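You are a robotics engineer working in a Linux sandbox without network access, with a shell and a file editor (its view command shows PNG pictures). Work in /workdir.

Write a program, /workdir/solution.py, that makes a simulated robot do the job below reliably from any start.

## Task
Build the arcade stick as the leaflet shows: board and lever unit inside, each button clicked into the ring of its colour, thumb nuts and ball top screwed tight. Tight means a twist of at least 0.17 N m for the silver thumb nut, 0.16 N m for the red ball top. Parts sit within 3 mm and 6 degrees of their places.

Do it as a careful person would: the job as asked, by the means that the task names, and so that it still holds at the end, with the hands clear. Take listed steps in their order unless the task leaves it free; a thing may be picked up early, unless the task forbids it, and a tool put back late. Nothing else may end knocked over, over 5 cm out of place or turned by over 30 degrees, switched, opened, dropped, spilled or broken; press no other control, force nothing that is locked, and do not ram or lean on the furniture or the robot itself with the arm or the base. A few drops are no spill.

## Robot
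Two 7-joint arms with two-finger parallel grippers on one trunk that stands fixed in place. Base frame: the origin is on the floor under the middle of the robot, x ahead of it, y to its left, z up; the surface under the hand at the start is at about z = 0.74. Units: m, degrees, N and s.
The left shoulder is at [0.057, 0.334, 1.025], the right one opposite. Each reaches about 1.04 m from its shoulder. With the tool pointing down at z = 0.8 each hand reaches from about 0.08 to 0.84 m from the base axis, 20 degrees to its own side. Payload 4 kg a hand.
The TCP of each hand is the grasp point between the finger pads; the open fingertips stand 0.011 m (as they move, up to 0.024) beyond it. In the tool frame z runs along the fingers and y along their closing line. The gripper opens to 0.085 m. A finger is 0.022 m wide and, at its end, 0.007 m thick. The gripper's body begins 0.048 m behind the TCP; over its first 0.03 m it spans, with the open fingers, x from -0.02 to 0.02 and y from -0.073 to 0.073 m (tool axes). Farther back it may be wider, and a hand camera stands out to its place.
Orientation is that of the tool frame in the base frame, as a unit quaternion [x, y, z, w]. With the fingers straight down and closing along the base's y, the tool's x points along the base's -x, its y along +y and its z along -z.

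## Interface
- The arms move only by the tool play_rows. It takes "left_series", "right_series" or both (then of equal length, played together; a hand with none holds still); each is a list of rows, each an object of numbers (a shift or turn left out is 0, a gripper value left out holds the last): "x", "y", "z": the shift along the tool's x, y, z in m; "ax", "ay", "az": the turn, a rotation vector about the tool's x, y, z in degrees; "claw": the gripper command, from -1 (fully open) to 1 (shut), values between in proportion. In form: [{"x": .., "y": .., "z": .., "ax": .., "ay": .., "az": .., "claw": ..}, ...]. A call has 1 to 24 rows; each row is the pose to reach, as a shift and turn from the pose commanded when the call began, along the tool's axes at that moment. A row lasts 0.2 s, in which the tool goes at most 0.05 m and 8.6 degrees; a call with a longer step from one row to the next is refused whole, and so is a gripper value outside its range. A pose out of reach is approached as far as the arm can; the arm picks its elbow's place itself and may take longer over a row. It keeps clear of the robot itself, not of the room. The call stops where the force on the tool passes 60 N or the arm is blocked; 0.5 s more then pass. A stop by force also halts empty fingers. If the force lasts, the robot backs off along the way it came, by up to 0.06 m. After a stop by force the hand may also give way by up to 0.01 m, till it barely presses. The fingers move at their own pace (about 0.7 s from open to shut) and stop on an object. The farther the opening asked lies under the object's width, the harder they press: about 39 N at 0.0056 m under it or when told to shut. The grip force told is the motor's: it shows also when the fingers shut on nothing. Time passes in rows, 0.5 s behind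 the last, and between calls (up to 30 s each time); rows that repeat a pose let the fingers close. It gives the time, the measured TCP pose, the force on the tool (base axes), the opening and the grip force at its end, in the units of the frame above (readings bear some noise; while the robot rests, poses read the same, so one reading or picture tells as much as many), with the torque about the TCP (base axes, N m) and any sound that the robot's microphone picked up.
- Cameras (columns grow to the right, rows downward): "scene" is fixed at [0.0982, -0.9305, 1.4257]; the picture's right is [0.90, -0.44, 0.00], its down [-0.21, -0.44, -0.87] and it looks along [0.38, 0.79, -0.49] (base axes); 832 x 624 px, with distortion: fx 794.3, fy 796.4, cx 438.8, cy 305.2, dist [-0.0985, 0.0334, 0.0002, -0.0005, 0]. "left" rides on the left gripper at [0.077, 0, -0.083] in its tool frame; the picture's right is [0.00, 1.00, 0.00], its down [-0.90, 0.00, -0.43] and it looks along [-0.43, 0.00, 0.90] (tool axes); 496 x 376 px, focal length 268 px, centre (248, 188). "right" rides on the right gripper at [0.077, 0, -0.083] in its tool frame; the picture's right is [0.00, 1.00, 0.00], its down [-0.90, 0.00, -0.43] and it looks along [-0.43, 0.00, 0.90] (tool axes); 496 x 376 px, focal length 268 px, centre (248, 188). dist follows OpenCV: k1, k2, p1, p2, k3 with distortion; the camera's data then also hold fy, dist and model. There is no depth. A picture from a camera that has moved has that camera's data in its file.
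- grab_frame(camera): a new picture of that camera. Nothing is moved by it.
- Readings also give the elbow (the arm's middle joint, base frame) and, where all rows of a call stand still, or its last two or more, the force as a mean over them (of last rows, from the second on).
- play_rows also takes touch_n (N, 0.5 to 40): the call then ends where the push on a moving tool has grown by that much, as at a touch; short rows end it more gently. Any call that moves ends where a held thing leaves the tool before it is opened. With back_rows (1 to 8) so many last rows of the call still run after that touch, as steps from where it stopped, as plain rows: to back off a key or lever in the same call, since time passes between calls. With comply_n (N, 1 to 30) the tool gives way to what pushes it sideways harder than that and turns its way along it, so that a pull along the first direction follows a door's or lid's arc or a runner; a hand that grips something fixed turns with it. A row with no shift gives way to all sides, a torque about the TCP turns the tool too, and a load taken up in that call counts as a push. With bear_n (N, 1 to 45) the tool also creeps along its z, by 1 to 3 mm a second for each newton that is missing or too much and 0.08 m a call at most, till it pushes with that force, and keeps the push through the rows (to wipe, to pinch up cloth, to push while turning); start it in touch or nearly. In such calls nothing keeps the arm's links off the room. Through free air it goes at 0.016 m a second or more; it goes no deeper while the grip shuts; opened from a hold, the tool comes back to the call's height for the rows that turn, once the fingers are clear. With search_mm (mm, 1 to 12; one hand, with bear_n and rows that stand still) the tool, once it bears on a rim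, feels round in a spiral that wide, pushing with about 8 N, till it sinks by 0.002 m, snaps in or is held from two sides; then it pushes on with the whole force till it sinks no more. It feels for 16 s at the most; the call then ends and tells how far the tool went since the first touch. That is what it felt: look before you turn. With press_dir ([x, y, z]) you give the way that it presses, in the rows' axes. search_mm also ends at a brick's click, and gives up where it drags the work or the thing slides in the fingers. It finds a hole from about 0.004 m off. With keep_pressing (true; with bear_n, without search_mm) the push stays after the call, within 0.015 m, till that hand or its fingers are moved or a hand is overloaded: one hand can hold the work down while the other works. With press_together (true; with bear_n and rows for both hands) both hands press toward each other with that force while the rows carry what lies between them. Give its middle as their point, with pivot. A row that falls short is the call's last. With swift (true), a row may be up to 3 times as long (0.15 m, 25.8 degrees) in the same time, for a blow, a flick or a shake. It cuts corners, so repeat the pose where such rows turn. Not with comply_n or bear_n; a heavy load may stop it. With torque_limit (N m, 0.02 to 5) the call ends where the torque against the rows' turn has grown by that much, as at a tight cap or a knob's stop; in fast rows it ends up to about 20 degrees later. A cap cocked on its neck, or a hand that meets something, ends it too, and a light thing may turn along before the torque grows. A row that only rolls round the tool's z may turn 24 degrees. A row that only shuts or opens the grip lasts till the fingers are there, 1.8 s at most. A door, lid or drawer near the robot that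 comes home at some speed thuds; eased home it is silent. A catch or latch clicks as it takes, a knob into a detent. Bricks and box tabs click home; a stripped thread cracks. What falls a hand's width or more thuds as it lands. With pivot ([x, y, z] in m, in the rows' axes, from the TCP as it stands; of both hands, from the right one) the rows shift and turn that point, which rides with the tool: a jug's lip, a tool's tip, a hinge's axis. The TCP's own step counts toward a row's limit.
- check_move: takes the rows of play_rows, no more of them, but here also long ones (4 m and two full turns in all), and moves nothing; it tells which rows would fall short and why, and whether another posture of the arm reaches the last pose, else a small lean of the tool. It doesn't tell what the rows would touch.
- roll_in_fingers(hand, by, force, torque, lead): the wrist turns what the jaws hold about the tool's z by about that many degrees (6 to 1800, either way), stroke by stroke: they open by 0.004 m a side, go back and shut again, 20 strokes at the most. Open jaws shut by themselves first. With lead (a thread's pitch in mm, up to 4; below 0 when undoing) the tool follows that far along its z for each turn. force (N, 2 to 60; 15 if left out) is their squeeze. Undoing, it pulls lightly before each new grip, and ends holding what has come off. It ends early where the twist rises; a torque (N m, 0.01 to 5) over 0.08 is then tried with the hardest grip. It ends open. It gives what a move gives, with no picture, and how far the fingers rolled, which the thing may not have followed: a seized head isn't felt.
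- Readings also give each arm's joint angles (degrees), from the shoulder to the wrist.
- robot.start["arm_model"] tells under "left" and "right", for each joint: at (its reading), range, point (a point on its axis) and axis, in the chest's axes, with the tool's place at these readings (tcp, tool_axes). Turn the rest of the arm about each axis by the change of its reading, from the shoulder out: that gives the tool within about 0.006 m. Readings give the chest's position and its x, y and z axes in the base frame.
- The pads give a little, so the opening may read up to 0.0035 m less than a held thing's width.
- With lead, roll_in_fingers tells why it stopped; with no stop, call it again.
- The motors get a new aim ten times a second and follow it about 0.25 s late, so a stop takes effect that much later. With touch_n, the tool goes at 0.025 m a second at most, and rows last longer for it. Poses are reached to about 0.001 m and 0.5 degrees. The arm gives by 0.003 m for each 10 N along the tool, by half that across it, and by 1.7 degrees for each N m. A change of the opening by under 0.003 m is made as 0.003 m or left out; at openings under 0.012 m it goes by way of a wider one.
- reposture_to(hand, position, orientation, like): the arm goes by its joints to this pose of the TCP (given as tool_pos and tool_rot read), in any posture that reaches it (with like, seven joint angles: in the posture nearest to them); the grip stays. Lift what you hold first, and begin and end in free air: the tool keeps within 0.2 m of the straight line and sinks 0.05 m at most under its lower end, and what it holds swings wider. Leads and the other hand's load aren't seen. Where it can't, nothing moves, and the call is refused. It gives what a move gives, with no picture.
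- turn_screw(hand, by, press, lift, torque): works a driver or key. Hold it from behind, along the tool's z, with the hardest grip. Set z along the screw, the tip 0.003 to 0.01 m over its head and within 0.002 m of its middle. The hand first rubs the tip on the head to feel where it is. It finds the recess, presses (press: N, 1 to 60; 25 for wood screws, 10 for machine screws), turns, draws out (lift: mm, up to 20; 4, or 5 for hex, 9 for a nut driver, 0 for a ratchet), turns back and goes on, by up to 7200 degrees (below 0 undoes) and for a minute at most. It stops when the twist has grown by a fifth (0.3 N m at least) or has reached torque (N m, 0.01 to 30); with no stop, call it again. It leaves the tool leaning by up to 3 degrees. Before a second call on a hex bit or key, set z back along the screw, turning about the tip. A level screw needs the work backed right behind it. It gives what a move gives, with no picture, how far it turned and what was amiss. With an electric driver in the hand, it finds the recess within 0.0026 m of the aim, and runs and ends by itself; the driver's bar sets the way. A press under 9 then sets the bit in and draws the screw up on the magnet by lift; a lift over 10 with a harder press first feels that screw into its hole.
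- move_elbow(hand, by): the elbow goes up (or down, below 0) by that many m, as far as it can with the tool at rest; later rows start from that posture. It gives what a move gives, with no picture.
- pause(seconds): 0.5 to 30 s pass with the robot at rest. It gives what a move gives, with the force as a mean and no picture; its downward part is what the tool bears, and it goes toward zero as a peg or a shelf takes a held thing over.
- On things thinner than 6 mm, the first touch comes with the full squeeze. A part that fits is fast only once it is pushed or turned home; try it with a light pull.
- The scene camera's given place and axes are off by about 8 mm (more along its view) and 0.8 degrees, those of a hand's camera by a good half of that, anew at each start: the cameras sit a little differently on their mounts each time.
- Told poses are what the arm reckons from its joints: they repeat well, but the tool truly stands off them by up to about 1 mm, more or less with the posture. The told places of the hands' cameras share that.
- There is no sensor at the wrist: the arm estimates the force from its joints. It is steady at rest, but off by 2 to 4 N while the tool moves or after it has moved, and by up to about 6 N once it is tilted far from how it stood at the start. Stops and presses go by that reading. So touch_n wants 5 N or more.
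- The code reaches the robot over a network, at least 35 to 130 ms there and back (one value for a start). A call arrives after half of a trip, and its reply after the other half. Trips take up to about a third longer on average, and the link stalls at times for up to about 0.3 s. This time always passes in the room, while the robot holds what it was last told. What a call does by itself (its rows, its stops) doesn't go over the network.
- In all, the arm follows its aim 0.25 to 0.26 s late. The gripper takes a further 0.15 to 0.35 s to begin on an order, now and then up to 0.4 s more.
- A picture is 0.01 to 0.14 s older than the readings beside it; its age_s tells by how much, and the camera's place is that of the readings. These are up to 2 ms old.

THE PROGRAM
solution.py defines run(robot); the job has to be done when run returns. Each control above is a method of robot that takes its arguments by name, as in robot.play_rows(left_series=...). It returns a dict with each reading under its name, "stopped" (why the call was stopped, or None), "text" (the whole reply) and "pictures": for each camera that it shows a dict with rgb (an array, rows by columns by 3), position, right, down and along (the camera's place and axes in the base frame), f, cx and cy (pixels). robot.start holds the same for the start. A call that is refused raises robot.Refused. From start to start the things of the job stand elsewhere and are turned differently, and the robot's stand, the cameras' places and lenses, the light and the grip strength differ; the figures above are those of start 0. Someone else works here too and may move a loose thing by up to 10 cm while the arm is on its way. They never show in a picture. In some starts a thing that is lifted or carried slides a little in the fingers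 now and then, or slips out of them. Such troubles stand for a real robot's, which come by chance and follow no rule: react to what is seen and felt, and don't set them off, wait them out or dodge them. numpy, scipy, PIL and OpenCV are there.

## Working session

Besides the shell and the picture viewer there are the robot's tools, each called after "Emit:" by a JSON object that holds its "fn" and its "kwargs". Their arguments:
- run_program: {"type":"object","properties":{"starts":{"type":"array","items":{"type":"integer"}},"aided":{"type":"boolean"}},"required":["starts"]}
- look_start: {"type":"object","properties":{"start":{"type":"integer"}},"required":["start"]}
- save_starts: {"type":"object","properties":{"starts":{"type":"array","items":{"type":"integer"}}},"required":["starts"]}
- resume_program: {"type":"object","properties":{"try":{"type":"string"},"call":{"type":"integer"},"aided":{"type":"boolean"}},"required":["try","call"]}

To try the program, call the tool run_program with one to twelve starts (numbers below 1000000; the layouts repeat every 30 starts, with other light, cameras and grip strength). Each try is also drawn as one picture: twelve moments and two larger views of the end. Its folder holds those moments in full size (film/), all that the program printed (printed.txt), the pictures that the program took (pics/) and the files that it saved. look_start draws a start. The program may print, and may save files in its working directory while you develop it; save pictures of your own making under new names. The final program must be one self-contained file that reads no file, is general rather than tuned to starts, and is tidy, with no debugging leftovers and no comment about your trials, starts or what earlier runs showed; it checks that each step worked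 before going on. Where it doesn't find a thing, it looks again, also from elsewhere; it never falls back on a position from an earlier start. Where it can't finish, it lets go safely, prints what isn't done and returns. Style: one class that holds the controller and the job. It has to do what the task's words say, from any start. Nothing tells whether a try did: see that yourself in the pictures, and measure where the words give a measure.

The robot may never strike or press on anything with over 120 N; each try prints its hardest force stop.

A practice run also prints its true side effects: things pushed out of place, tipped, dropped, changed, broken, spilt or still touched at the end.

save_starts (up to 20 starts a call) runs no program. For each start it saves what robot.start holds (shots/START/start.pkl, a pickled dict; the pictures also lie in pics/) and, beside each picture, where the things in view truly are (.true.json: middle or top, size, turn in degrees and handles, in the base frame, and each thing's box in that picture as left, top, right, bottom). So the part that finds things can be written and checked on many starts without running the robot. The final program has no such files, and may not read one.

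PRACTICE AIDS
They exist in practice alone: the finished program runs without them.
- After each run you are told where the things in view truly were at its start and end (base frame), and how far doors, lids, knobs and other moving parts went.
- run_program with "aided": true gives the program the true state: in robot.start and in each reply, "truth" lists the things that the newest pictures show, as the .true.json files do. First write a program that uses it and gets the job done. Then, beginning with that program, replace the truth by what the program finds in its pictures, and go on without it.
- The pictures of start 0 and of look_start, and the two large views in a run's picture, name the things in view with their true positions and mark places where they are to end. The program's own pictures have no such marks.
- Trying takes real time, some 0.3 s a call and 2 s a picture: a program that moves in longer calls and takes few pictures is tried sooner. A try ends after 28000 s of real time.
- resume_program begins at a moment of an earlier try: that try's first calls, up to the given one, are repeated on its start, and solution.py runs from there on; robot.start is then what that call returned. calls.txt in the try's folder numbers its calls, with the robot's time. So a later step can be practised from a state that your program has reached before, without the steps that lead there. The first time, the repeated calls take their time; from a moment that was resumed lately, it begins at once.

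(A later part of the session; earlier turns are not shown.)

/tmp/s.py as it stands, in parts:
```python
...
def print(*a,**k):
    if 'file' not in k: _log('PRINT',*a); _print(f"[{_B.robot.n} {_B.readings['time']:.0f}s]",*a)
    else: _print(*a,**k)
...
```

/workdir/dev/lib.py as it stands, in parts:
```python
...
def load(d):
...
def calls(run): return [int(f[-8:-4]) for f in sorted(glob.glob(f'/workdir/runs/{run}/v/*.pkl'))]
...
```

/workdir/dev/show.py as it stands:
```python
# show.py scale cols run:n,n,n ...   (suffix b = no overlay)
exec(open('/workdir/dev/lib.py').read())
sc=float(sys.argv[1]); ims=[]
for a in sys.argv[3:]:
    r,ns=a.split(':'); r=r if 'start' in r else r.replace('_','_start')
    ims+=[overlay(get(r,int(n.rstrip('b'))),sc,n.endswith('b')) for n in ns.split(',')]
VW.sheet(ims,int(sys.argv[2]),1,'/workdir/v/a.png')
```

```bash
cd /workdir && sed -n 400,800p src/parts/c_class.py
```

```text
                place = place @ upright((0, 0, 0), yaw_of(option.spin))
                tool = place @ inv(self.held.pose)
                self.travel(raised(tool, 40))
                self.move(raised(tool, 0.7), 5, touch_n=7)
                return self.let_go(place)
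        raise RuntimeError(f"there is no room to set the {self.held.part.kind} down")

    def free_spots(self, near):
        """Roomy places on the table, best first, that both the left hand and the hand at work reach with ease."""
        taken = np.maximum(self.relief(), relief_of([thing("case", self.workplace)])) > TABLE
        spots = block(*(MAP_CORNER[k] + np.arange(0, MAP_SIZE[k], 5) for k in (0, 1)), [TABLE])
        room = on_map(room_in(self.table_top & ~taken), spots) - size_of(self.held.part.shape)
        score = np.minimum(room, 38) - norm(spots - origin(near), axis=1) / 30 - 1000 * (room < 10)
        for hand in ("left", self.hand):
            score -= np.maximum(norm((spots - origin(SHOULDER[hand]))[:, :2], axis=1) + 15 - EASY_REACH, 0)
        return [frame(spot) for spot in spots[np.argsort(-score)[:3000:30]]]

    def set_aside(self):
        """Sets the held part down on a free spot; a toppled one is tipped up as far as the hand can lean."""
        held, part = self.held, self.held.part
        if toppled(part):
            tool = pointing_down((0, 0, 0), 0, 0 if held.grip.roll else np.clip(held.lean, -30, 60))
            hull = placed(tool @ held.pose, np.vstack([part.shape.hull, (0, 0, 0)]))
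            held.pose = inv(tool) @ frame((*hull.mean(axis=0)[:2], hull[:, 2].min()))
        self.set_down(self.free_spots(part.pose))
        if abs(lean_of(self.aim)) > 20:
            self.straighten_arm(part.pose)
        if part.fallen:
            self.miss(part, "had fallen and was set down anew")

    def put_back(self):
        part = self.held.part
        if part.fallen and part.kind != "panel":
            self.set_aside()
        else:
            self.set_down([part.pose])

    def bring_over(self, part):
        """Moves a round part to a free spot with the nearer hand; one that lies hemmed in is taken by its ends."""
        self.use(min(SHOULDER, key=lambda hand: apart(part.pose, SHOULDER[hand])))
        length, any_lean = part.shape.hull[:, 2].max(), sorted(range(-165, 195, 5), key=lambda lean: abs(lean - 15))
        if not toppled(part):
            self.take_hold(part, range(0, 36, 5))
        elif self.grasp_for(self.hand, part, any_lean):
            self.take_hold(part, any_lean)
        else:
            self.take_hold(part, [90], [grip(length - 1, length / 2, 5, roll=90)])
        self.set_aside()

    def turn_over(self, board):
        """Passes a board that lies upside down from the left hand to the right, which sets it down right way up."""
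        grips = [grip(45, 6, 4, x, yaw=yaw) for x in (-14, 14, -28, 28) for yaw in (0, 180)]
        self.use("left")
        self.take_hold(board, [180], grips)
        self.travel(pointing_down((480, 50, 960), 90))
        self.travel(pointing_down((480, 0, 960), 90, 90))
        self.measure_hold()
        first, self.held = self.held, None
        board.pose = self.tool() @ first.pose
        second = grip(45, 6, 4, -14 * np.sign(first.grip.point[0]), yaw=first.grip.yaw + 180)
        tool = gripping(board.pose, second)
        self.switch_to("right")
        self.travel(tool @ frame((0, 0, -80)), second.opening)
        self.move(tool, 10)
        self.set_fingers(0)
        self.switch_to("left")
        self.set_fingers(second.opening)
        self.move(self.aim @ frame((0, 0, -150)))
        self.straighten_arm(PARKED["left"])
        self.use("right")
        self.held = changed(first, grip=second, pose=inv(self.tool()) @ board.pose)
        self.set_down([spot @ upright((0, 0, 0), yaw) for spot in self.free_spots(board.pose) for yaw in (0, 90, 180)])
        board.fallen = False
        self.straighten_arm(PARKED["right"])

    def slide_panel(self, shift, grips):
        """Slides the panel by its holes, and the case along with it once it is on."""
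        panel = self.known("panel")
        self.use("left")
        self.take_hold(panel, [0], grips)
        self.move(shifted(self.aim, shift * (1, 1, 0)), 4)
        self.let_go(shifted(panel.pose, (origin(self.tool() @ self.held.pose) - origin(panel.pose)) * (1, 1, 0)))
        self.travel(raised(self.aim, 60), FULL_OPENING)
        self.confirm(panel, self.look(), (5, 5, 0, 0, 0, 3))

    def uncover(self, part):
        """Slides the panel away from a part that it overhangs, by two holes that stay between the bars of its rest."""
        rest, panel = self.known("rest").pose, self.find("panel")
        end = np.sign(origin(inv(rest) @ part.pose)[0])
        deep, shallow = panel.shape.grips
        holes = changed(deep, depth=6, point=(31, 0.5, 2.5) if end > 0 else deep.point)
        self.slide_panel(placed(rest, (-55 * end, 0, 0)) - origin(panel.pose), [holes, shallow])
        self.take_stock(self.look_around(rest @ frame((130 * end, 0, 0)), 150))

    def fetch(self, kind):
        part = self.find(kind)
        leans = range(0, part.shape.lean + 1, 5)
        if toppled(part) or kind in ROUND and not self.grasp_for("left", part, leans):
            self.bring_over(part)
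        elif tilt_of(part.pose) > 90:
            self.turn_over(part)
        self.use("left")
        self.take_hold(part, leans)
        return part

    # ------------------------------------------------------------------------ fitting

    def ease_in(self, tool, depth, sway):
        """Lowers the held part to the tool pose; that depth before it, a spiral feels for the entry."""
        self.move(raised(tool, depth + 15))
        if not self.move(raised(tool, depth - 1), 4, touch_n=8):
            return False
        count = int(18 * sway)
        spiral = [shifted(tool, placed(upright((0, 0, depth - 1 - 1.5 * k / count), 57 * k),
                                       (sway * np.sin(np.pi * k / count), 0, 0))) for k in range(1, count + 1)]
        self.follow(spiral, touch_n=7)
        return self.move(raised(self.aim, tool[2, 3] - self.aim[2, 3]), 3, touch_n=7)

    def pull_clear(self, depth):
        """Draws the held part out with a light pull; a part that has caught in its place is left there."""
        start = self.aim
        clear = self.move(raised(start, depth + 5), 5, touch_n=10)
        if not clear:
            self.move(start, 3, touch_n=7)
        return clear

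    def insert(self, carrier, offset):
        """Brings the held part into its place on the carrier, down to where it can be let go or screwed."""
        held, shape = self.held, self.held.part.shape
        option = self.placing(carrier.pose @ raised(frame(offset), shape.release))
        if not option:
            raise RuntimeError(f"there is no room to fit the {held.part.kind}")
        place = raised(frame(offset), shape.release) @ option.spin
        depth = shape.entry - shape.release - option.spin[2, 3]
        for aside in [(0, 0, 0), *circle(0.8, 0, count=4)[[0, 2, 1, 3]]]:
            self.travel(raised(carrier.pose @ place @ inv(held.pose), depth + 42))
            view = self.check_hold()
            if held.part.kind != "panel":
                view = without(view, [changed(held.part, pose=view.tool @ held.pose)])
                self.confirm(self.base(), view, (2, 2, 0.3, 0, 0, 0.5))
            reached = self.ease_in(shifted(carrier.pose @ place @ inv(held.pose), aside), depth, shape.sway)
            if held.part.kind not in ROUND:
                self.measure_hold()
            outline = placed(inv(carrier.pose @ place) @ self.tool() @ held.pose, shape.solids[0] * (1, 1, 0))
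            if outline[:, 2].max() < (depth - 2 if reached else 2) or not self.pull_clear(depth):
                return
        self.miss(self.base(), f"does not take the {held.part.kind}")

    def check_seat(self, part, seat):
        """Looks whether a part that was let go lies in its seat."""
        self.travel(raised(self.aim, 40), FULL_OPENING)
        view = self.look()
        fit = fit_edges([view], part.shape, seat, (2, 2, 2, 3, 3, 2), self.relief(), FAR)
        error = inv(seat) @ fit.pose
        if fit.support < 0.5:
            self.miss(part, "is not in its seat")
        if norm(origin(error)) > 2.5 or norm(turn_of(error)) > 2.5:
            part.pose, part.fallen = fit.pose, True
            raise RuntimeError(f"the {part.kind} is not down in its seat")
        part.pose = upright((*fit.pose[:2, 3], seat[2, 3]), yaw_of(fit.pose))

    def place(self, kind, carrier, offset):
        """Fetches a part and fits it; a threaded one that has caught on its stud already is only screwed on."""
        self.heard_snap = False
        part = self.fetch(kind)
        if not part.shape.pitch or apart(part.pose, carrier.pose @ frame(offset)) > 2:
            self.insert(carrier, offset)
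        seat = upright(placed(carrier.pose, offset), yaw_of(self.aim @ self.held.pose))
        if part.shape.pitch:
            part.pose, self.held = seat, None
            self.screw_tight(part)
        else:
            self.let_go(seat)
        if kind not in ROUND:
            self.check_seat(part, seat)
        part.fitted, part.fallen = True, False
        return part

    def screw_tight(self, part):
        """Turns the part down stroke by stroke till it binds, then on in small steps till the twist is ample."""
        grip, pitch = part.shape.grips[0], part.shape.pitch
        slack, idle, sunk = grip.width + 8, [], 0.0
        for _ in range(24):
            before = winding(self.hand, self.aim)
            free = self.roll(before + 155, pitch, torque_limit=0.35)
            sunk += (before - winding(self.hand, self.aim)) * pitch / 360
            seated = not free and sunk > LEAST_THREAD
            self.set_fingers(slack)
            idle.append(self.twist())
            self.roll(-min(155 - winding(self.hand, self.aim), 110 if seated else 360))
            idle.append(self.twist())
            self.close_on(part, grip)
            surplus = 0
            for _ in range(12 if seated else 0):
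                self.roll(8)
                surplus = max(0, surplus + self.twist() - np.mean(idle) - TIGHT)
                if surplus > 0.45:
                    self.set_fingers(slack)
                    self.rise(40)
                    return
        raise LookupError(f"the {part.kind} does not get tight")

    def click_in(self, button):
        """Presses the button with the shut fingers till it is heard to snap home."""
        over = pointing_down(placed(button.pose, (0, 0, 34 + tip_reach(0))), yaw_of(self.aim))
        for force in (35, 45, 45):
            self.travel(over, 0)
            self.play([(0,) * 6] * 8, bear_n=force)
            self.move(raised(over, 20))
            if self.heard_snap:
                return
        raise LookupError(f"the {button.kind} does not click in")

    def draw_case_near(self):
        """Slides the case to the workplace, where every stud is in reach, after clearing the way."""
        case = self.known("case")
        way = apart(case.pose, self.workplace)
        if way < 8:
            return
        for part in self.loose(*ROUND):
            now, then = (norm(np.maximum(abs(origin(inv(pose) @ part.pose))[:2] - (140, 95), 0))
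                         for pose in (case.pose, self.workplace))
            if then < min(now, 28) and part.kind != "washer":
                self.bring_over(part)
        self.slide_panel((origin(self.workplace) - origin(case.pose)) * (way + 5) / way, MODELS["panel"].grips[:1])

    # ------------------------------------------------------------------------ the job

    def calibrate(self, hand):
        """Surveys the hand's side of the table, and learns from it the colour cast and the place of its camera."""
        views = self.survey(hand)
        self.table_tone[hand], self.mount[hand] = table_tone_of(views), mount_from_pads(views)
        return [self.calibrated(view) for view in views]

    def calibrate_on_panel(self, views):
        """Finds the panel, and from three views of it how the left camera is turned on its mount."""
        shape = MODELS["panel"]
        for roll in (170, 85, 0):
            for _, pose in match_patches(views, shape, TABLE + shape.foot, 0.2)[:1]:
                views = views + self.look_around(pose, 125)
                fit = fit_edges(views, shape, pose, (5, 5, 0, 0, 0, 2), None, (12, 8, *MIDDLING), (2, 2, 2, 1, 1, 1))
                if fit.support > 0.6:
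                    self.mount["left"] = self.mount["left"] @ fit.mount
                    self.things += [thing("panel", fit.pose, fit.support), thing("rest", raised(fit.pose, -shape.foot))]
                    return [self.calibrated(view) for view in views]
            views = self.survey("left", roll)
        raise LookupError("no panel is to be seen")

    def get_bearings(self):
        for hand in ("right", "left"):
            self.switch_to(hand)
            if self.reading("joint angles")[1] < 0:  # a shoulder that is bent over backward soon meets its limit
                self.straighten_arm(self.aim)
        right = self.calibrate("right")
        left = self.calibrate_on_panel(self.calibrate("left"))
        self.note_large(left)
        for roll in (170, 85):
            if not self.known("case"):
                self.note_large(self.survey("left", roll))
        case = self.known("case")
        if not case:
            raise LookupError("no case is to be seen")
        views = [without(view, self.things) for view in right + left]
        self.things += find_leaflet(views, case.pose)[:1]
        table = np.uint8((from_above(views, "table", TABLE, 1) > 0) | (self.relief() > TABLE))
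        self.table_top = cv2.morphologyEx(cv2.medianBlur(table, 9), cv2.MORPH_CLOSE, np.ones((61, 61), np.uint8)) > 0
        for view in views:
            self.note_round(view)
        self.things.append(thing("spool", frame((*self.find("washer").pose[:2, 3], TABLE))))
        stud = max((case.pose @ frame((*stud, 0)) for stud in STUDS), key=lambda pose: apart(pose, SHOULDER["left"]))
        far = apart(stud, SHOULDER["left"])
        haul = max(0, min(far - 685, 45), far - 712)
        self.workplace = shifted(case.pose, (origin(SHOULDER["left"]) - origin(stud)) * (1, 1, 0) * haul / far)

    def persist(self, action, *arguments):
        """Does an action; after trouble it puts back what is held, looks around and comes again from another side."""
        scene = None
        for attempt in range(10):
            try:
                if self.held:
                    self.put_back()
                if scene is not None:
                    self.take_stock(self.look_around(scene, 200))
                    self.travel(unwound(self.hand, self.aim, 100 * np.cos(2 * attempt)))
                return action(*arguments)
            except RuntimeError as trouble:
                print(f"Trying again: {trouble}.")
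                scene = self.tool()
        raise LookupError("the trouble does not pass")

    def do_step(self, kind, carrier, offset):
        if kind == "board":
            board = self.known("board")
            if not board or not self.grasp_for("left", board, [0]):
                self.persist(self.uncover, board or self.known("case"))
        part = self.persist(self.place, kind, self.known(carrier), offset)
        if kind.endswith("button"):
            self.persist(self.click_in, part)
        elif kind == "panel":
            self.persist(self.draw_case_near)

    def withdraw(self):
        """Puts back what is held, or else lowers it where it is; then lets go and takes the hand clear."""
        with suppress(RuntimeError, LookupError, self.robot.Refused):
            if self.held:
                self.put_back()
        with suppress(RuntimeError, LookupError, self.robot.Refused):
            if self.held:
                self.move(raised(self.aim, TABLE - self.aim[2, 3]), 5, touch_n=7)
                self.held = None
            self.set_fingers(self.opening() + 8)
            self.travel(PARKED[self.hand])

    def build(self):
        steps = list(LEAFLET)
        try:
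            self.get_bearings()
            while steps:
                self.do_step(*steps[0])
                del steps[0]
            print("The arcade stick is built.")
        except (RuntimeError, LookupError, self.robot.Refused) as trouble:
            print(f"Stopped: {trouble}. Not done: {', '.join(step[0] for step in steps)}.")
        self.withdraw()


def run(robot):
    Builder(robot).build()
```

View /workdir/v/a.png

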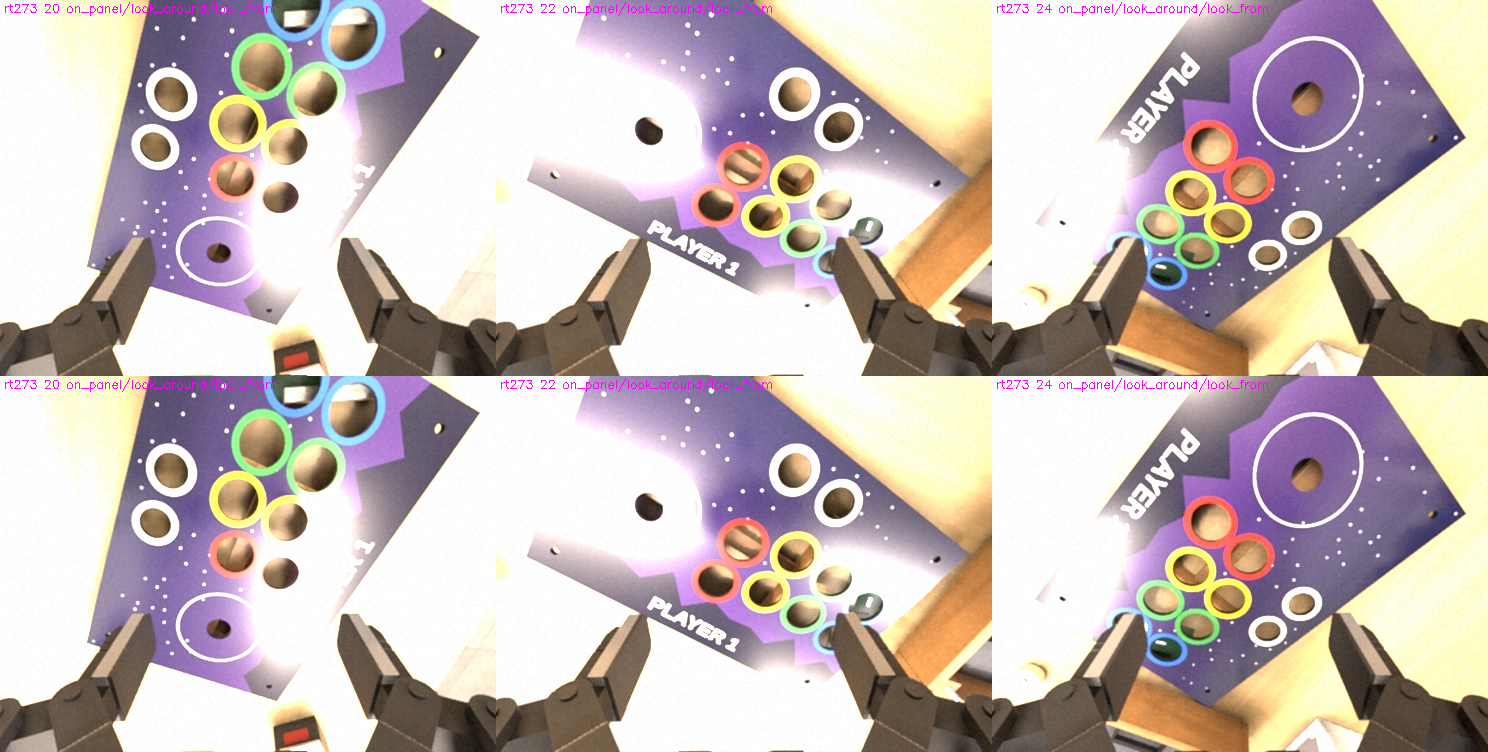

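```bash
cd /workdir && python dev/show.py 0.8 4 045_273:3b,5b,7b,10b,12b,14b,16b,18b,31b,33b,35b,51b; cat dev/t38.py; cat dev/tail.py
```

```text
# replay the first survey offline: t38.py gain [n|starts...]
import os
exec(open('/workdir/dev/lib.py').read()); exec(open('/workdir/src/parts/c_class.py').read())
import json
cv2.setNumThreads(1)
def kind_of(n):
    for k,w in (('case','case'),('board','board'),('lever','lever'),('panel','top panel'),('cover','cover'),('washer','washer'),('nut','nut'),('ball','ball')):
        if w in n and 'rest' not in n and 'stand' not in n: return k
    if 'button' in n: return n.split()[0]+' button' if 'white' not in n else 'white button'
def truth(s):
    T={}
    for q in [s]+[int(d.split('/')[-1]) for d in glob.glob('/workdir/shots/*') if int(d.split('/')[-1])%30==s%30]:
        for f in glob.glob(f'/workdir/shots/{q}/pics/*.true.json'):
            for t in json.load(open(f))['things']:
                if kind_of(t['name']): T[(kind_of(t['name']),*np.round(t['centre'][:2],2))]=(kind_of(t['name']),1000*np.array(t['centre'][:2]))
    T=list(T.values())
    for f in sorted(glob.glob('/workdir/runs/0[2-9]*_start*/step0.pkl'))[::-1]:
        if int(f.split('/')[-2][9:])%30==s%30 and f.split('/')[-2]>='023':
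            for t in pickle.load(open(f,'rb'))[1]['things']:
                if t['quality']>.12 and t['kind'] in ROUND and not any(norm(t['pose'][:2,3]-p)<20 for k,p in T): T.append((t['kind'],t['pose'][:2,3]))
    return T
class Out(Exception): pass
class R(Builder):
    def __init__(s,run,gain):
        s.run=run; s.cs=calls(run); s.gain=gain; s.hand='left'; s.mount=dict.fromkeys(SHOULDER,np.eye(4)); s.table_tone=dict.fromkeys(SHOULDER,np.zeros(3)); s.things=[]; s.held=s.sought=s.table_top=None; s.views=[]
    def reading(s,n): return np.ones(7)
    def switch_to(s,h): s.hand=h
    use=switch_to
    def look_from(s,poses):
        out=[]
        for p in poses:
            if not s.cs: raise Out()
            v=get(s.run,s.cs.pop(0))
            if apart(v.tool,within_reach(s.hand,p))>15: raise Out()
            if s.gain!=1:
                v.rgb=np.uint8(np.clip(v.rgb*s.gain[s.hand],0,255)); v.image=cv2.GaussianBlur(v.rgb.astype(np.float32),(0,0),.7)
            out.append(s.calibrated(v)); s.views.append((s.hand,v))
        return out
def runs():
    D={}
    for d in sorted(glob.glob('/workdir/runs/0[2-9]*_start*/v')):
        run=d.split('/')[-2]; cs=calls(run)
        if run>='023' and len(cs)>10 and cs[0]<=12: D[int(run[9:])]=run
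    return D
def one(a):
    s,run,level=a; gain=1
    if level:
        cs=calls(run); gain={}
        for h,ns in (('right',cs[:3]),('left',cs[3:8])): gain[h]=max(1,level/np.percentile([get(run,n).rgb[:250,:,2] for n in ns],70))
    b=R(run,gain); msg=''
    try: b.get_bearings()
    except Out: msg='MORE'
    except LookupError as e: msg=str(e)
    T=truth(s); things=[t for t in b.things if t.kind not in('rest','spool','leaflet')]
    miss=[k for k,p in T if not any(t.kind==k and norm(t.pose[:2,3]-p)<(8 if k in ROUND else 3) for t in things)]
    false=[(t.kind,round(float(t.quality),2)) for t in things if not any(t.kind==k and norm(t.pose[:2,3]-p)<(8 if k in ROUND else 3) for k,p in T)]
    return s,msg,miss,false,bool(b.known('leaflet')),None if b.table_top is None else int(b.table_top.sum()/1000),np.round(b.table_tone['left'],2)
if __name__=='__main__':
    from multiprocessing import Pool
    D=runs(); level=float(sys.argv[1]); S=[int(x) for x in sys.argv[2:]]
    if len(S)==1 and S[0]<0: S=sorted(D)[S[0]:]
    res=Pool(2).map(one,[(s,D[s],level) for s in S or D],1)
    for r in res:
        if r[1] or r[2] or r[3] or not r[4] or len(res)<4: print(*[x if not isinstance(x,list) or len(x)<8 else f'<{len(x)}>' for x in r])
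    print(len(res),'miss',sum(len(r[2]) for r in res),'false',sum(len(r[3]) for r in res),'noleaflet',sum(not r[4] for r in res))


# ---- dev tail
import sys as _sys, pickle as _pickle, time as _time, os as _os, traceback as _tb
np.set_printoptions(linewidth=200,suppress=True,precision=2)
class _Proxy:
    def __init__(s,r,n=0): s._r=r; s.n=n; s.start=r.start; s.Refused=r.Refused
    def __getattr__(s,k):
        f=getattr(s._r,k)
        def g(**kw):
            s.n+=1
            try: return f(**kw)
            except Exception as e: _log('EXC',k,repr(e)); raise
        return g
_B=None; _LOG=None
def _log(*a): print(f"{_B.robot.n} {_B.readings['time']:.0f}s",*a,file=_LOG,flush=True)
def _stack():
    f=_sys._getframe(2); out=[]
    while f and f.f_code.co_name not in('persist','build','run'):
        if f.f_code.co_name not in('follow','play','<genexpr>','do_step'): out.append(f.f_code.co_name)
        f=f.f_back
    return '/'.join(out[::-1])
_fit_edges=fit_edges
def fit_edges(views,shape,pose,*a,**k):
    r=_fit_edges(views,shape,pose,*a,**k); st=_stack()
    if 'find_' not in st: _log('  FIT',st,'d',origin(r.pose)-origin(pose),'r',turn_of(r.pose@inv(pose)),'at',origin(r.pose),f'yaw {yaw_of(r.pose):.2f} n {r.seen} sup {r.support:.2f}',*(('mount',origin(r.mount),turn_of(r.mount)) if origin(r.mount).any() else ()))
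    return r
_print=print
def print(*a,**k):
    if 'file' not in k: _log('PRINT',*a); _print(f"[{_B.robot.n} {_B.readings['time']:.0f}s]",*a)
    else: _print(*a,**k)
class Dev(Builder):
    def play(s,steps,opening=None,**o):
        goal=s.aim@frame(steps[-1][:3],turn(steps[-1][3:]))
        try: return super().play(steps,opening,**o)
        finally:
            t=s.tool(); heard=[l for l in s.readings['text'].split('\n') if 'heard' in l]
            _log(s.hand[0],_stack(),len(steps),np.round(origin(t),1),f'y{yaw_of(t):.0f} l{180-tilt_of(t):.0f} e',np.round(origin(t)-origin(goal),1),'F',s.reading('force'),'Tz',s.reading('ft_torque')[2],f"w{s.opening():.1f} g{s.reading('gripper_force'):.0f} J{s.reading('joint angles')[6]:.0f}",*heard,*([(t['yaw'],t['centre'][2]) for t in s.readings.get('truth') or [] if ('nut' in t['name'] or 'ball' in t['name']) and norm(np.array(t['centre'][:2])*1000-s.tool()[:2,3])<5] if 'screw' in _stack() else []),*(['STOP',s.readings['stopped']] if s.readings['stopped'] else []))
    def wanted(s,kind): return super().wanted(kind) if STEPS is None else sum(x[0]==kind for x in _ALL)-sum(t.kind==kind and t.fitted for t in s.things)
    def look(s):
        v=super().look(); n=s.robot.n
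        _pickle.dump(dict(png=cv2.imencode('.png',v.rgb)[1],view={k:x for k,x in vars(v).items() if k not in('rgb','image','masks','clear')},state=s.state(False),stack=_stack(),truth=s.readings.get('truth')),open(f'v/{n:04d}.pkl','wb'))
        return v
    def state(s,full=True):
        d={k:v for k,v in vars(s).items() if k not in('robot','readings','things','held','table_top')}
        d['things']=[{k:v for k,v in vars(t).items() if k!='shape'} for t in s.things]
        d['held']=s.held and {**vars(s.held),'part':[t is s.held.part for t in s.things].index(True)}
        if full: d['table_top']=s.table_top; d['readings']={k:v for k,v in s.readings.items() if k!='pictures'}
        return d
    def restore(s,d):
        vars(s).update(d); s.things=[SimpleNamespace(**t,shape=MODELS[t['kind']]) for t in d['things']]
        if d['held']: s.held=SimpleNamespace(**{**d['held'],'part':s.things[d['held']['part']]})
    def do_step(s,*step):
        k=_ALL.index(step); _log('STEP',k,*step,f'real {_time.time()-_T0:.0f}'); _pickle.dump((s.robot.n,s.state()),open(f'step{k}.pkl','wb'))
        super().do_step(*step)
        if step[0] in ('nut','cover','washer','ball'): s.travel(raised(s.aim,10),FULL_OPENING); s.look()
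_ALL=list(LEAFLET); _T0=_time.time(); STEPS=None; RESUME=None
def run(robot):
    global _B,_LOG
    _LOG=open('log.txt','w'); _os.makedirs('v',exist_ok=True)
    if STEPS is not None: LEAFLET[:]=[_ALL[k] for k in STEPS]
    if RESUME:
        n,d=_pickle.load(open(f'/workdir/runs/{RESUME[0]}/step{RESUME[1]}.pkl','rb'))
        _B=Dev.__new__(Dev); _B.robot=_Proxy(robot,n); _B.restore(d); _B.get_bearings=lambda:None; LEAFLET[:]=[x for x in LEAFLET if _ALL.index(x)>=RESUME[1]]
    else: _B=Dev(_Proxy(robot))
    try: _B.build()
    except Exception: _log(_tb.format_exc()); _print(_tb.format_exc()[-500:])
    _log('END',f'real {_time.time()-_T0:.0f}')
```

View /workdir/v/a.png

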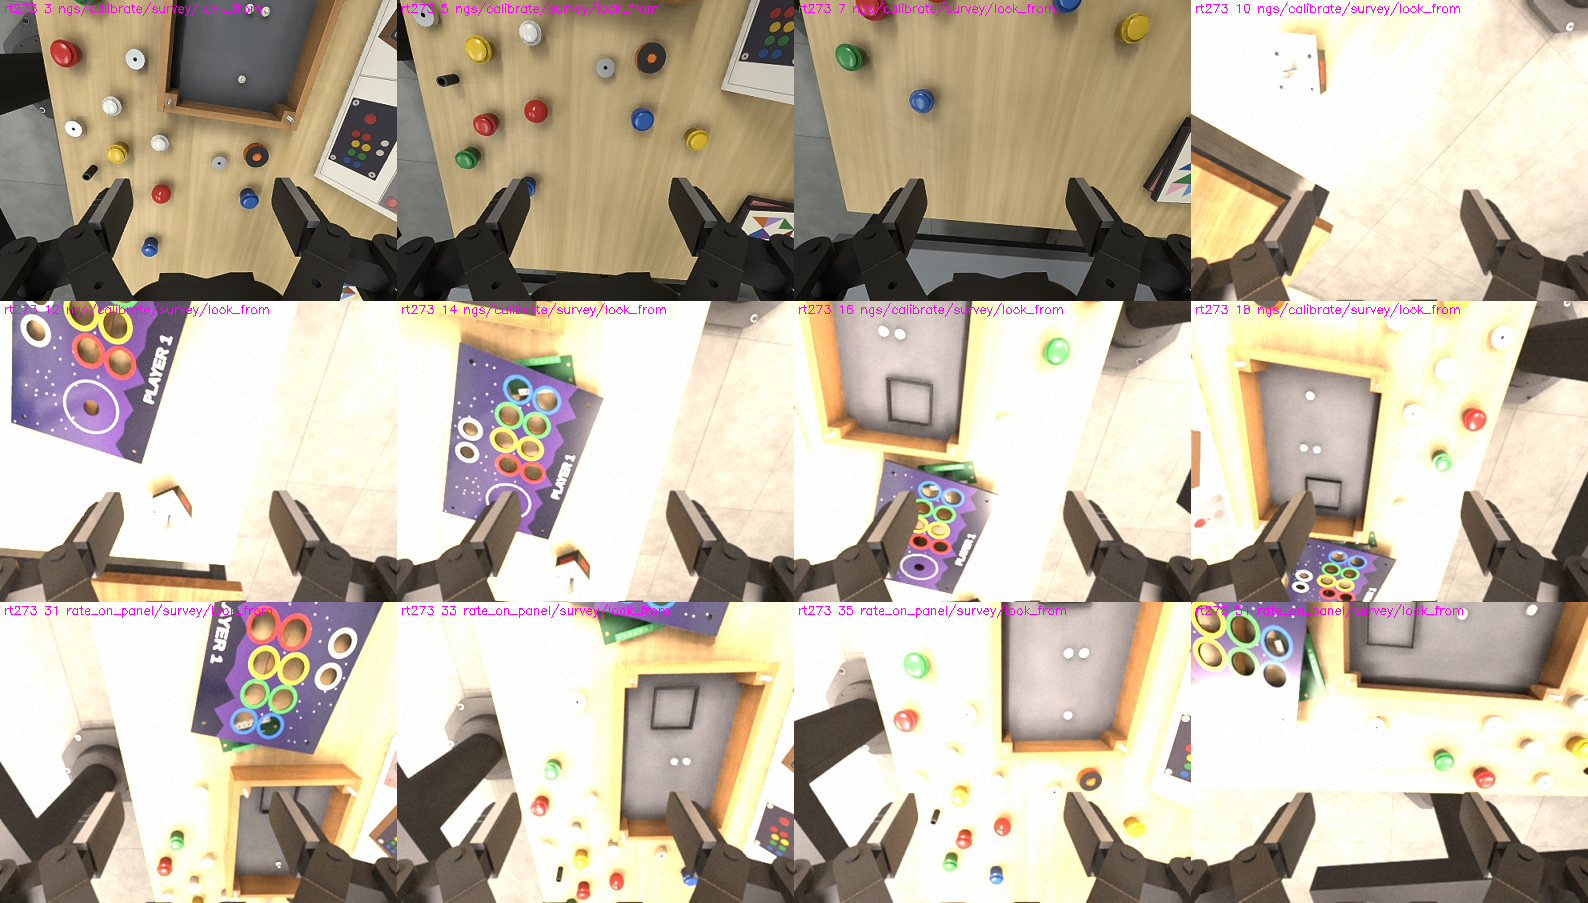

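```bash
cd /workdir; cat dev/lib.py; ls runs/045_start273 runs/045_start273/pics | head -30
```

```text
import sys,glob,pickle,time; sys.path.insert(0,'/workdir/dev')
import view as VW
exec(open('/workdir/src/parts/a_geometry.py').read()+open('/workdir/src/parts/b_vision.py').read())
np.set_printoptions(linewidth=200,suppress=True,precision=2)
def mkview(s,mount=np.eye(4)):
    h=s['cam']; R=Rotation.from_matrix(np.array([s['right'],s['down'],s['along']]).T).as_matrix(); told=frame(1000*np.array(s['position']),R)
    v=SimpleNamespace(rgb=s['rgb'],image=cv2.GaussianBlur(s['rgb'].astype(np.float32),(0,0),.7),told=told,camera=told@mount,focal=s['f'],centre=np.array([s['cx'],s['cy']])-.5,tag=s['tag'],hand=h,
       tool=frame(1000*np.array(s['st'][h+'_tool_pos']),Rotation.from_quat(s['st'][h+'_tool_rot']).as_matrix()),opening=1000*s['st'][h+'_gripper_width'])
    v.clear=np.zeros(s['rgb'].shape[:2],np.uint8); v.clear[1:333,1:-1]=1
    for f in finger_faces(v.opening): fill(v.clear,project(v,placed(v.tool,np.vstack([f,f-(0,0,30)]))),0)
    v.clear=cv2.erode(v.clear,np.ones((7,7),np.uint8))
    return v
def tone(vs):
    F=np.concatenate([tones(v.rgb)[v.rgb.max(2)<250] for v in vs]); m=(F[:,0]+F[:,1]>.25)&(F[:,0]+F[:,1]<.9)&(F[:,2]>4.6); return np.median(F[m],0)
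def truths(S):
    T={}
    for s in S:
        for t in s['st']['truth']: T[(t['name'],*t['centre'])]=t
    return list(T.values())
def draw(v,items,sc=2):
    im=cv2.resize(v.rgb[...,::-1],None,fx=sc,fy=sc,interpolation=cv2.INTER_CUBIC)
    for shape,pose in items:
        sh=MODELS[shape] if isinstance(shape,str) else shape; P=expected_edges(v,sh,pose)[0]
        if not len(P): P=placed(pose,np.vstack([edges(o)[:,:3] for o in sh.solids]))
        for u in project(v,P):
            if abs(u).max()<2000: cv2.circle(im,(int(round((u[0]+.5)*sc-.5)),int(round((u[1]+.5)*sc-.5))),1 if sc>1.5 else 0,(255,255,0),-1)
    return im
def load(d):
    S=pickle.load(open(d+'/shots.pkl','rb')); V=[]
    for h in('left','right'):
        sv=[mkview(s) for s in S if s['cam']==h and s['tag']=='survey']; v=sv[0]; tn=tone(sv)
        v.image=np.minimum(np.max([x.image for x in sv],0),127); v.clear[:]=1
        r=fit_edges([v],pads_model(v.opening),v.tool,(0,)*6,mount_freedom=(5,5,8,0,0,0),reaches=(24,20,16,10,6,4,3,2,2))
        for s in S:
            if s['cam']==h: v=mkview(s,r.mount); v.masks=colour_masks(v.rgb,tn); V.append(v)
    return V,truths(S)
def get(run,n):
    n=min(calls(run),key=lambda c:abs(c-n))
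    d=pickle.load(open(glob.glob(f'/workdir/runs/{run}/v/{n:04d}.pkl')[0],'rb')); rgb=cv2.imdecode(d['png'],1); st=d['state']
    v=SimpleNamespace(**d['view'],rgb=rgb,image=cv2.GaussianBlur(rgb.astype(np.float32),(0,0),.7),masks=colour_masks(rgb,st['table_tone'][st['hand']]),stack=d['stack'],n=n,truth=d['truth'],run=run)
    v.clear=np.zeros(rgb.shape[:2],np.uint8); v.clear[1:333,1:-1]=1
    for f in finger_faces(v.opening): fill(v.clear,project(v,placed(v.tool,np.vstack([f,f-(0,0,30)]))),0)
    v.clear=cv2.erode(v.clear,np.ones((7,7),np.uint8))
    v.things=[SimpleNamespace(**t,shape=MODELS[t['kind']]) for t in st['things']]; v.held=st['held'] and SimpleNamespace(**{**st['held'],'part':v.things[st['held']['part']]})
    return v
def calls(run): return [int(f[-8:-4]) for f in sorted(glob.glob(f'/workdir/runs/{run}/v/*.pkl'))]
def overlay(v,sc=1,bare=False):
    it=[(t.shape,v.tool@v.held.pose if v.held and t is v.held.part else t.pose) for t in v.things if t.kind not in('leaflet','rest','spool')]
    im=draw(v,[] if bare else it,sc); cv2.putText(im,f'{v.run[-5:]} {v.n} {v.stack[-30:]}',(3,12),0,.4,(255,0,255),1); return im
runs/045_start273:
calls.txt
film
film.png
log.txt
pics
printed.txt
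solution.py
v

runs/045_start273/pics:
000_left.json
000_left.png
000_right.json
000_right.png
000_scene.json
000_scene.png
004_right.json
004_right.png
006_right.json
006_right.png
008_right.json
008_right.png
012_left.json
012_left.png
014_left.json
014_left.png
017_left.json
017_left.png
019_left.json
```

Emit:
{"fn": "save_starts", "kwargs": {"starts": [273,215]}}

```text
shots/273: start.pkl, pics/000_scene.true.json, pics/000_right.true.json, pics/000_left.true.json
shots/215: start.pkl, pics/000_scene.true.json, pics/000_right.true.json, pics/000_left.true.json
```

```bash
cd /workdir && cat > dev/t45.py <<'E'
exec(open('/workdir/dev/lib.py').read())
import os
D={}
for d in sorted(glob.glob('/workdir/runs/0[2-9]*_start*/v')):
    run=d.split('/')[-2]; cs=calls(run)
    if run>='023' and len(cs)>10 and cs[0]<=12: D[int(run[9:])]=run
R=[]
for s,run in D.items():
    cs=calls(run); r=[s]
    for h,ns in (('right',cs[:3]),('left',cs[3:8])):
        ims=[cv2.imdecode(pickle.load(open(f'/workdir/runs/{run}/v/{n:04d}.pkl','rb'))['png'],1) for n in ns]
        r.append(np.mean([(i[:250].min(2)>240).mean() for i in ims]))
        r.append(np.median([i[340:370,20:100].mean() for i in ims]))
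        f=f'/workdir/runs/{run}/pics/000_{h}.png'
        r.append(cv2.imread(f).mean() if os.path.exists(f) else 0)
    R.append(r)
R=np.array(R); print(len(R)); print(R[np.argsort(-R[:,4])][:12]); print(R[np.argsort(-R[:,1])][:6]); print(np.percentile(R,[5,50,95],axis=0))
E
python dev/t45.py; python - <<'E'
import cv2,numpy as np
im=[np.hstack([cv2.imread(f'/workdir/shots/{s}/pics/000_{h}.png') for h in('left','right')]+[cv2.resize(cv2.imread(f'/workdir/shots/{s}/pics/000_scene.png'),(496,376))]) for s in (273,215)]
cv2.imwrite('/workdir/v/a.png',np.vstack(im))
E
```

```text
104
[[ 215.      0.     37.26  143.51    0.5   101.88  203.49]
 [ 273.      0.     33.17  113.68    0.36   96.27  217.51]
 [1009.      0.     41.29  130.71    0.04   54.8   150.91]
 [ 132.      0.     26.98  136.26    0.03   47.16  142.01]
 [ 167.      0.     17.81  134.59    0.02   41.08  100.78]
 [ 217.      0.     18.31  142.2     0.02   60.58  139.28]
 [ 129.      0.     30.26  137.28    0.02   46.16  147.89]
 [  58.      0.     42.69  153.7     0.02   54.03  133.84]
 [ 255.      0.     16.93  136.27    0.02   55.75  124.85]
 [ 120.      0.     30.98  143.11    0.01   41.85  161.23]
 [  59.      0.01   30.8   162.09    0.01   53.8   114.53]
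 [ 122.      0.     37.29  132.04    0.01   47.71  137.03]]
[[ 31.     0.03  44.22 168.2    0.    32.54 120.24]
 [ 38.     0.02  30.45   0.     0.01  41.28   0.  ]
 [ 59.     0.01  30.8  162.09   0.01  53.8  114.53]
 [121.     0.    37.08 124.16   0.01  59.72 127.49]
 [146.     0.    41.65 142.41   0.01  36.47 116.58]
 [ 91.     0.    16.12 139.84   0.    34.76 108.72]]
[[ 37.15   0.    17.89 106.77   0.    27.84  94.97]
 [187.     0.    30.73 125.     0.    38.89 117.35]
 [257.85   0.    43.2  153.63   0.02  55.61 144.62]]
```

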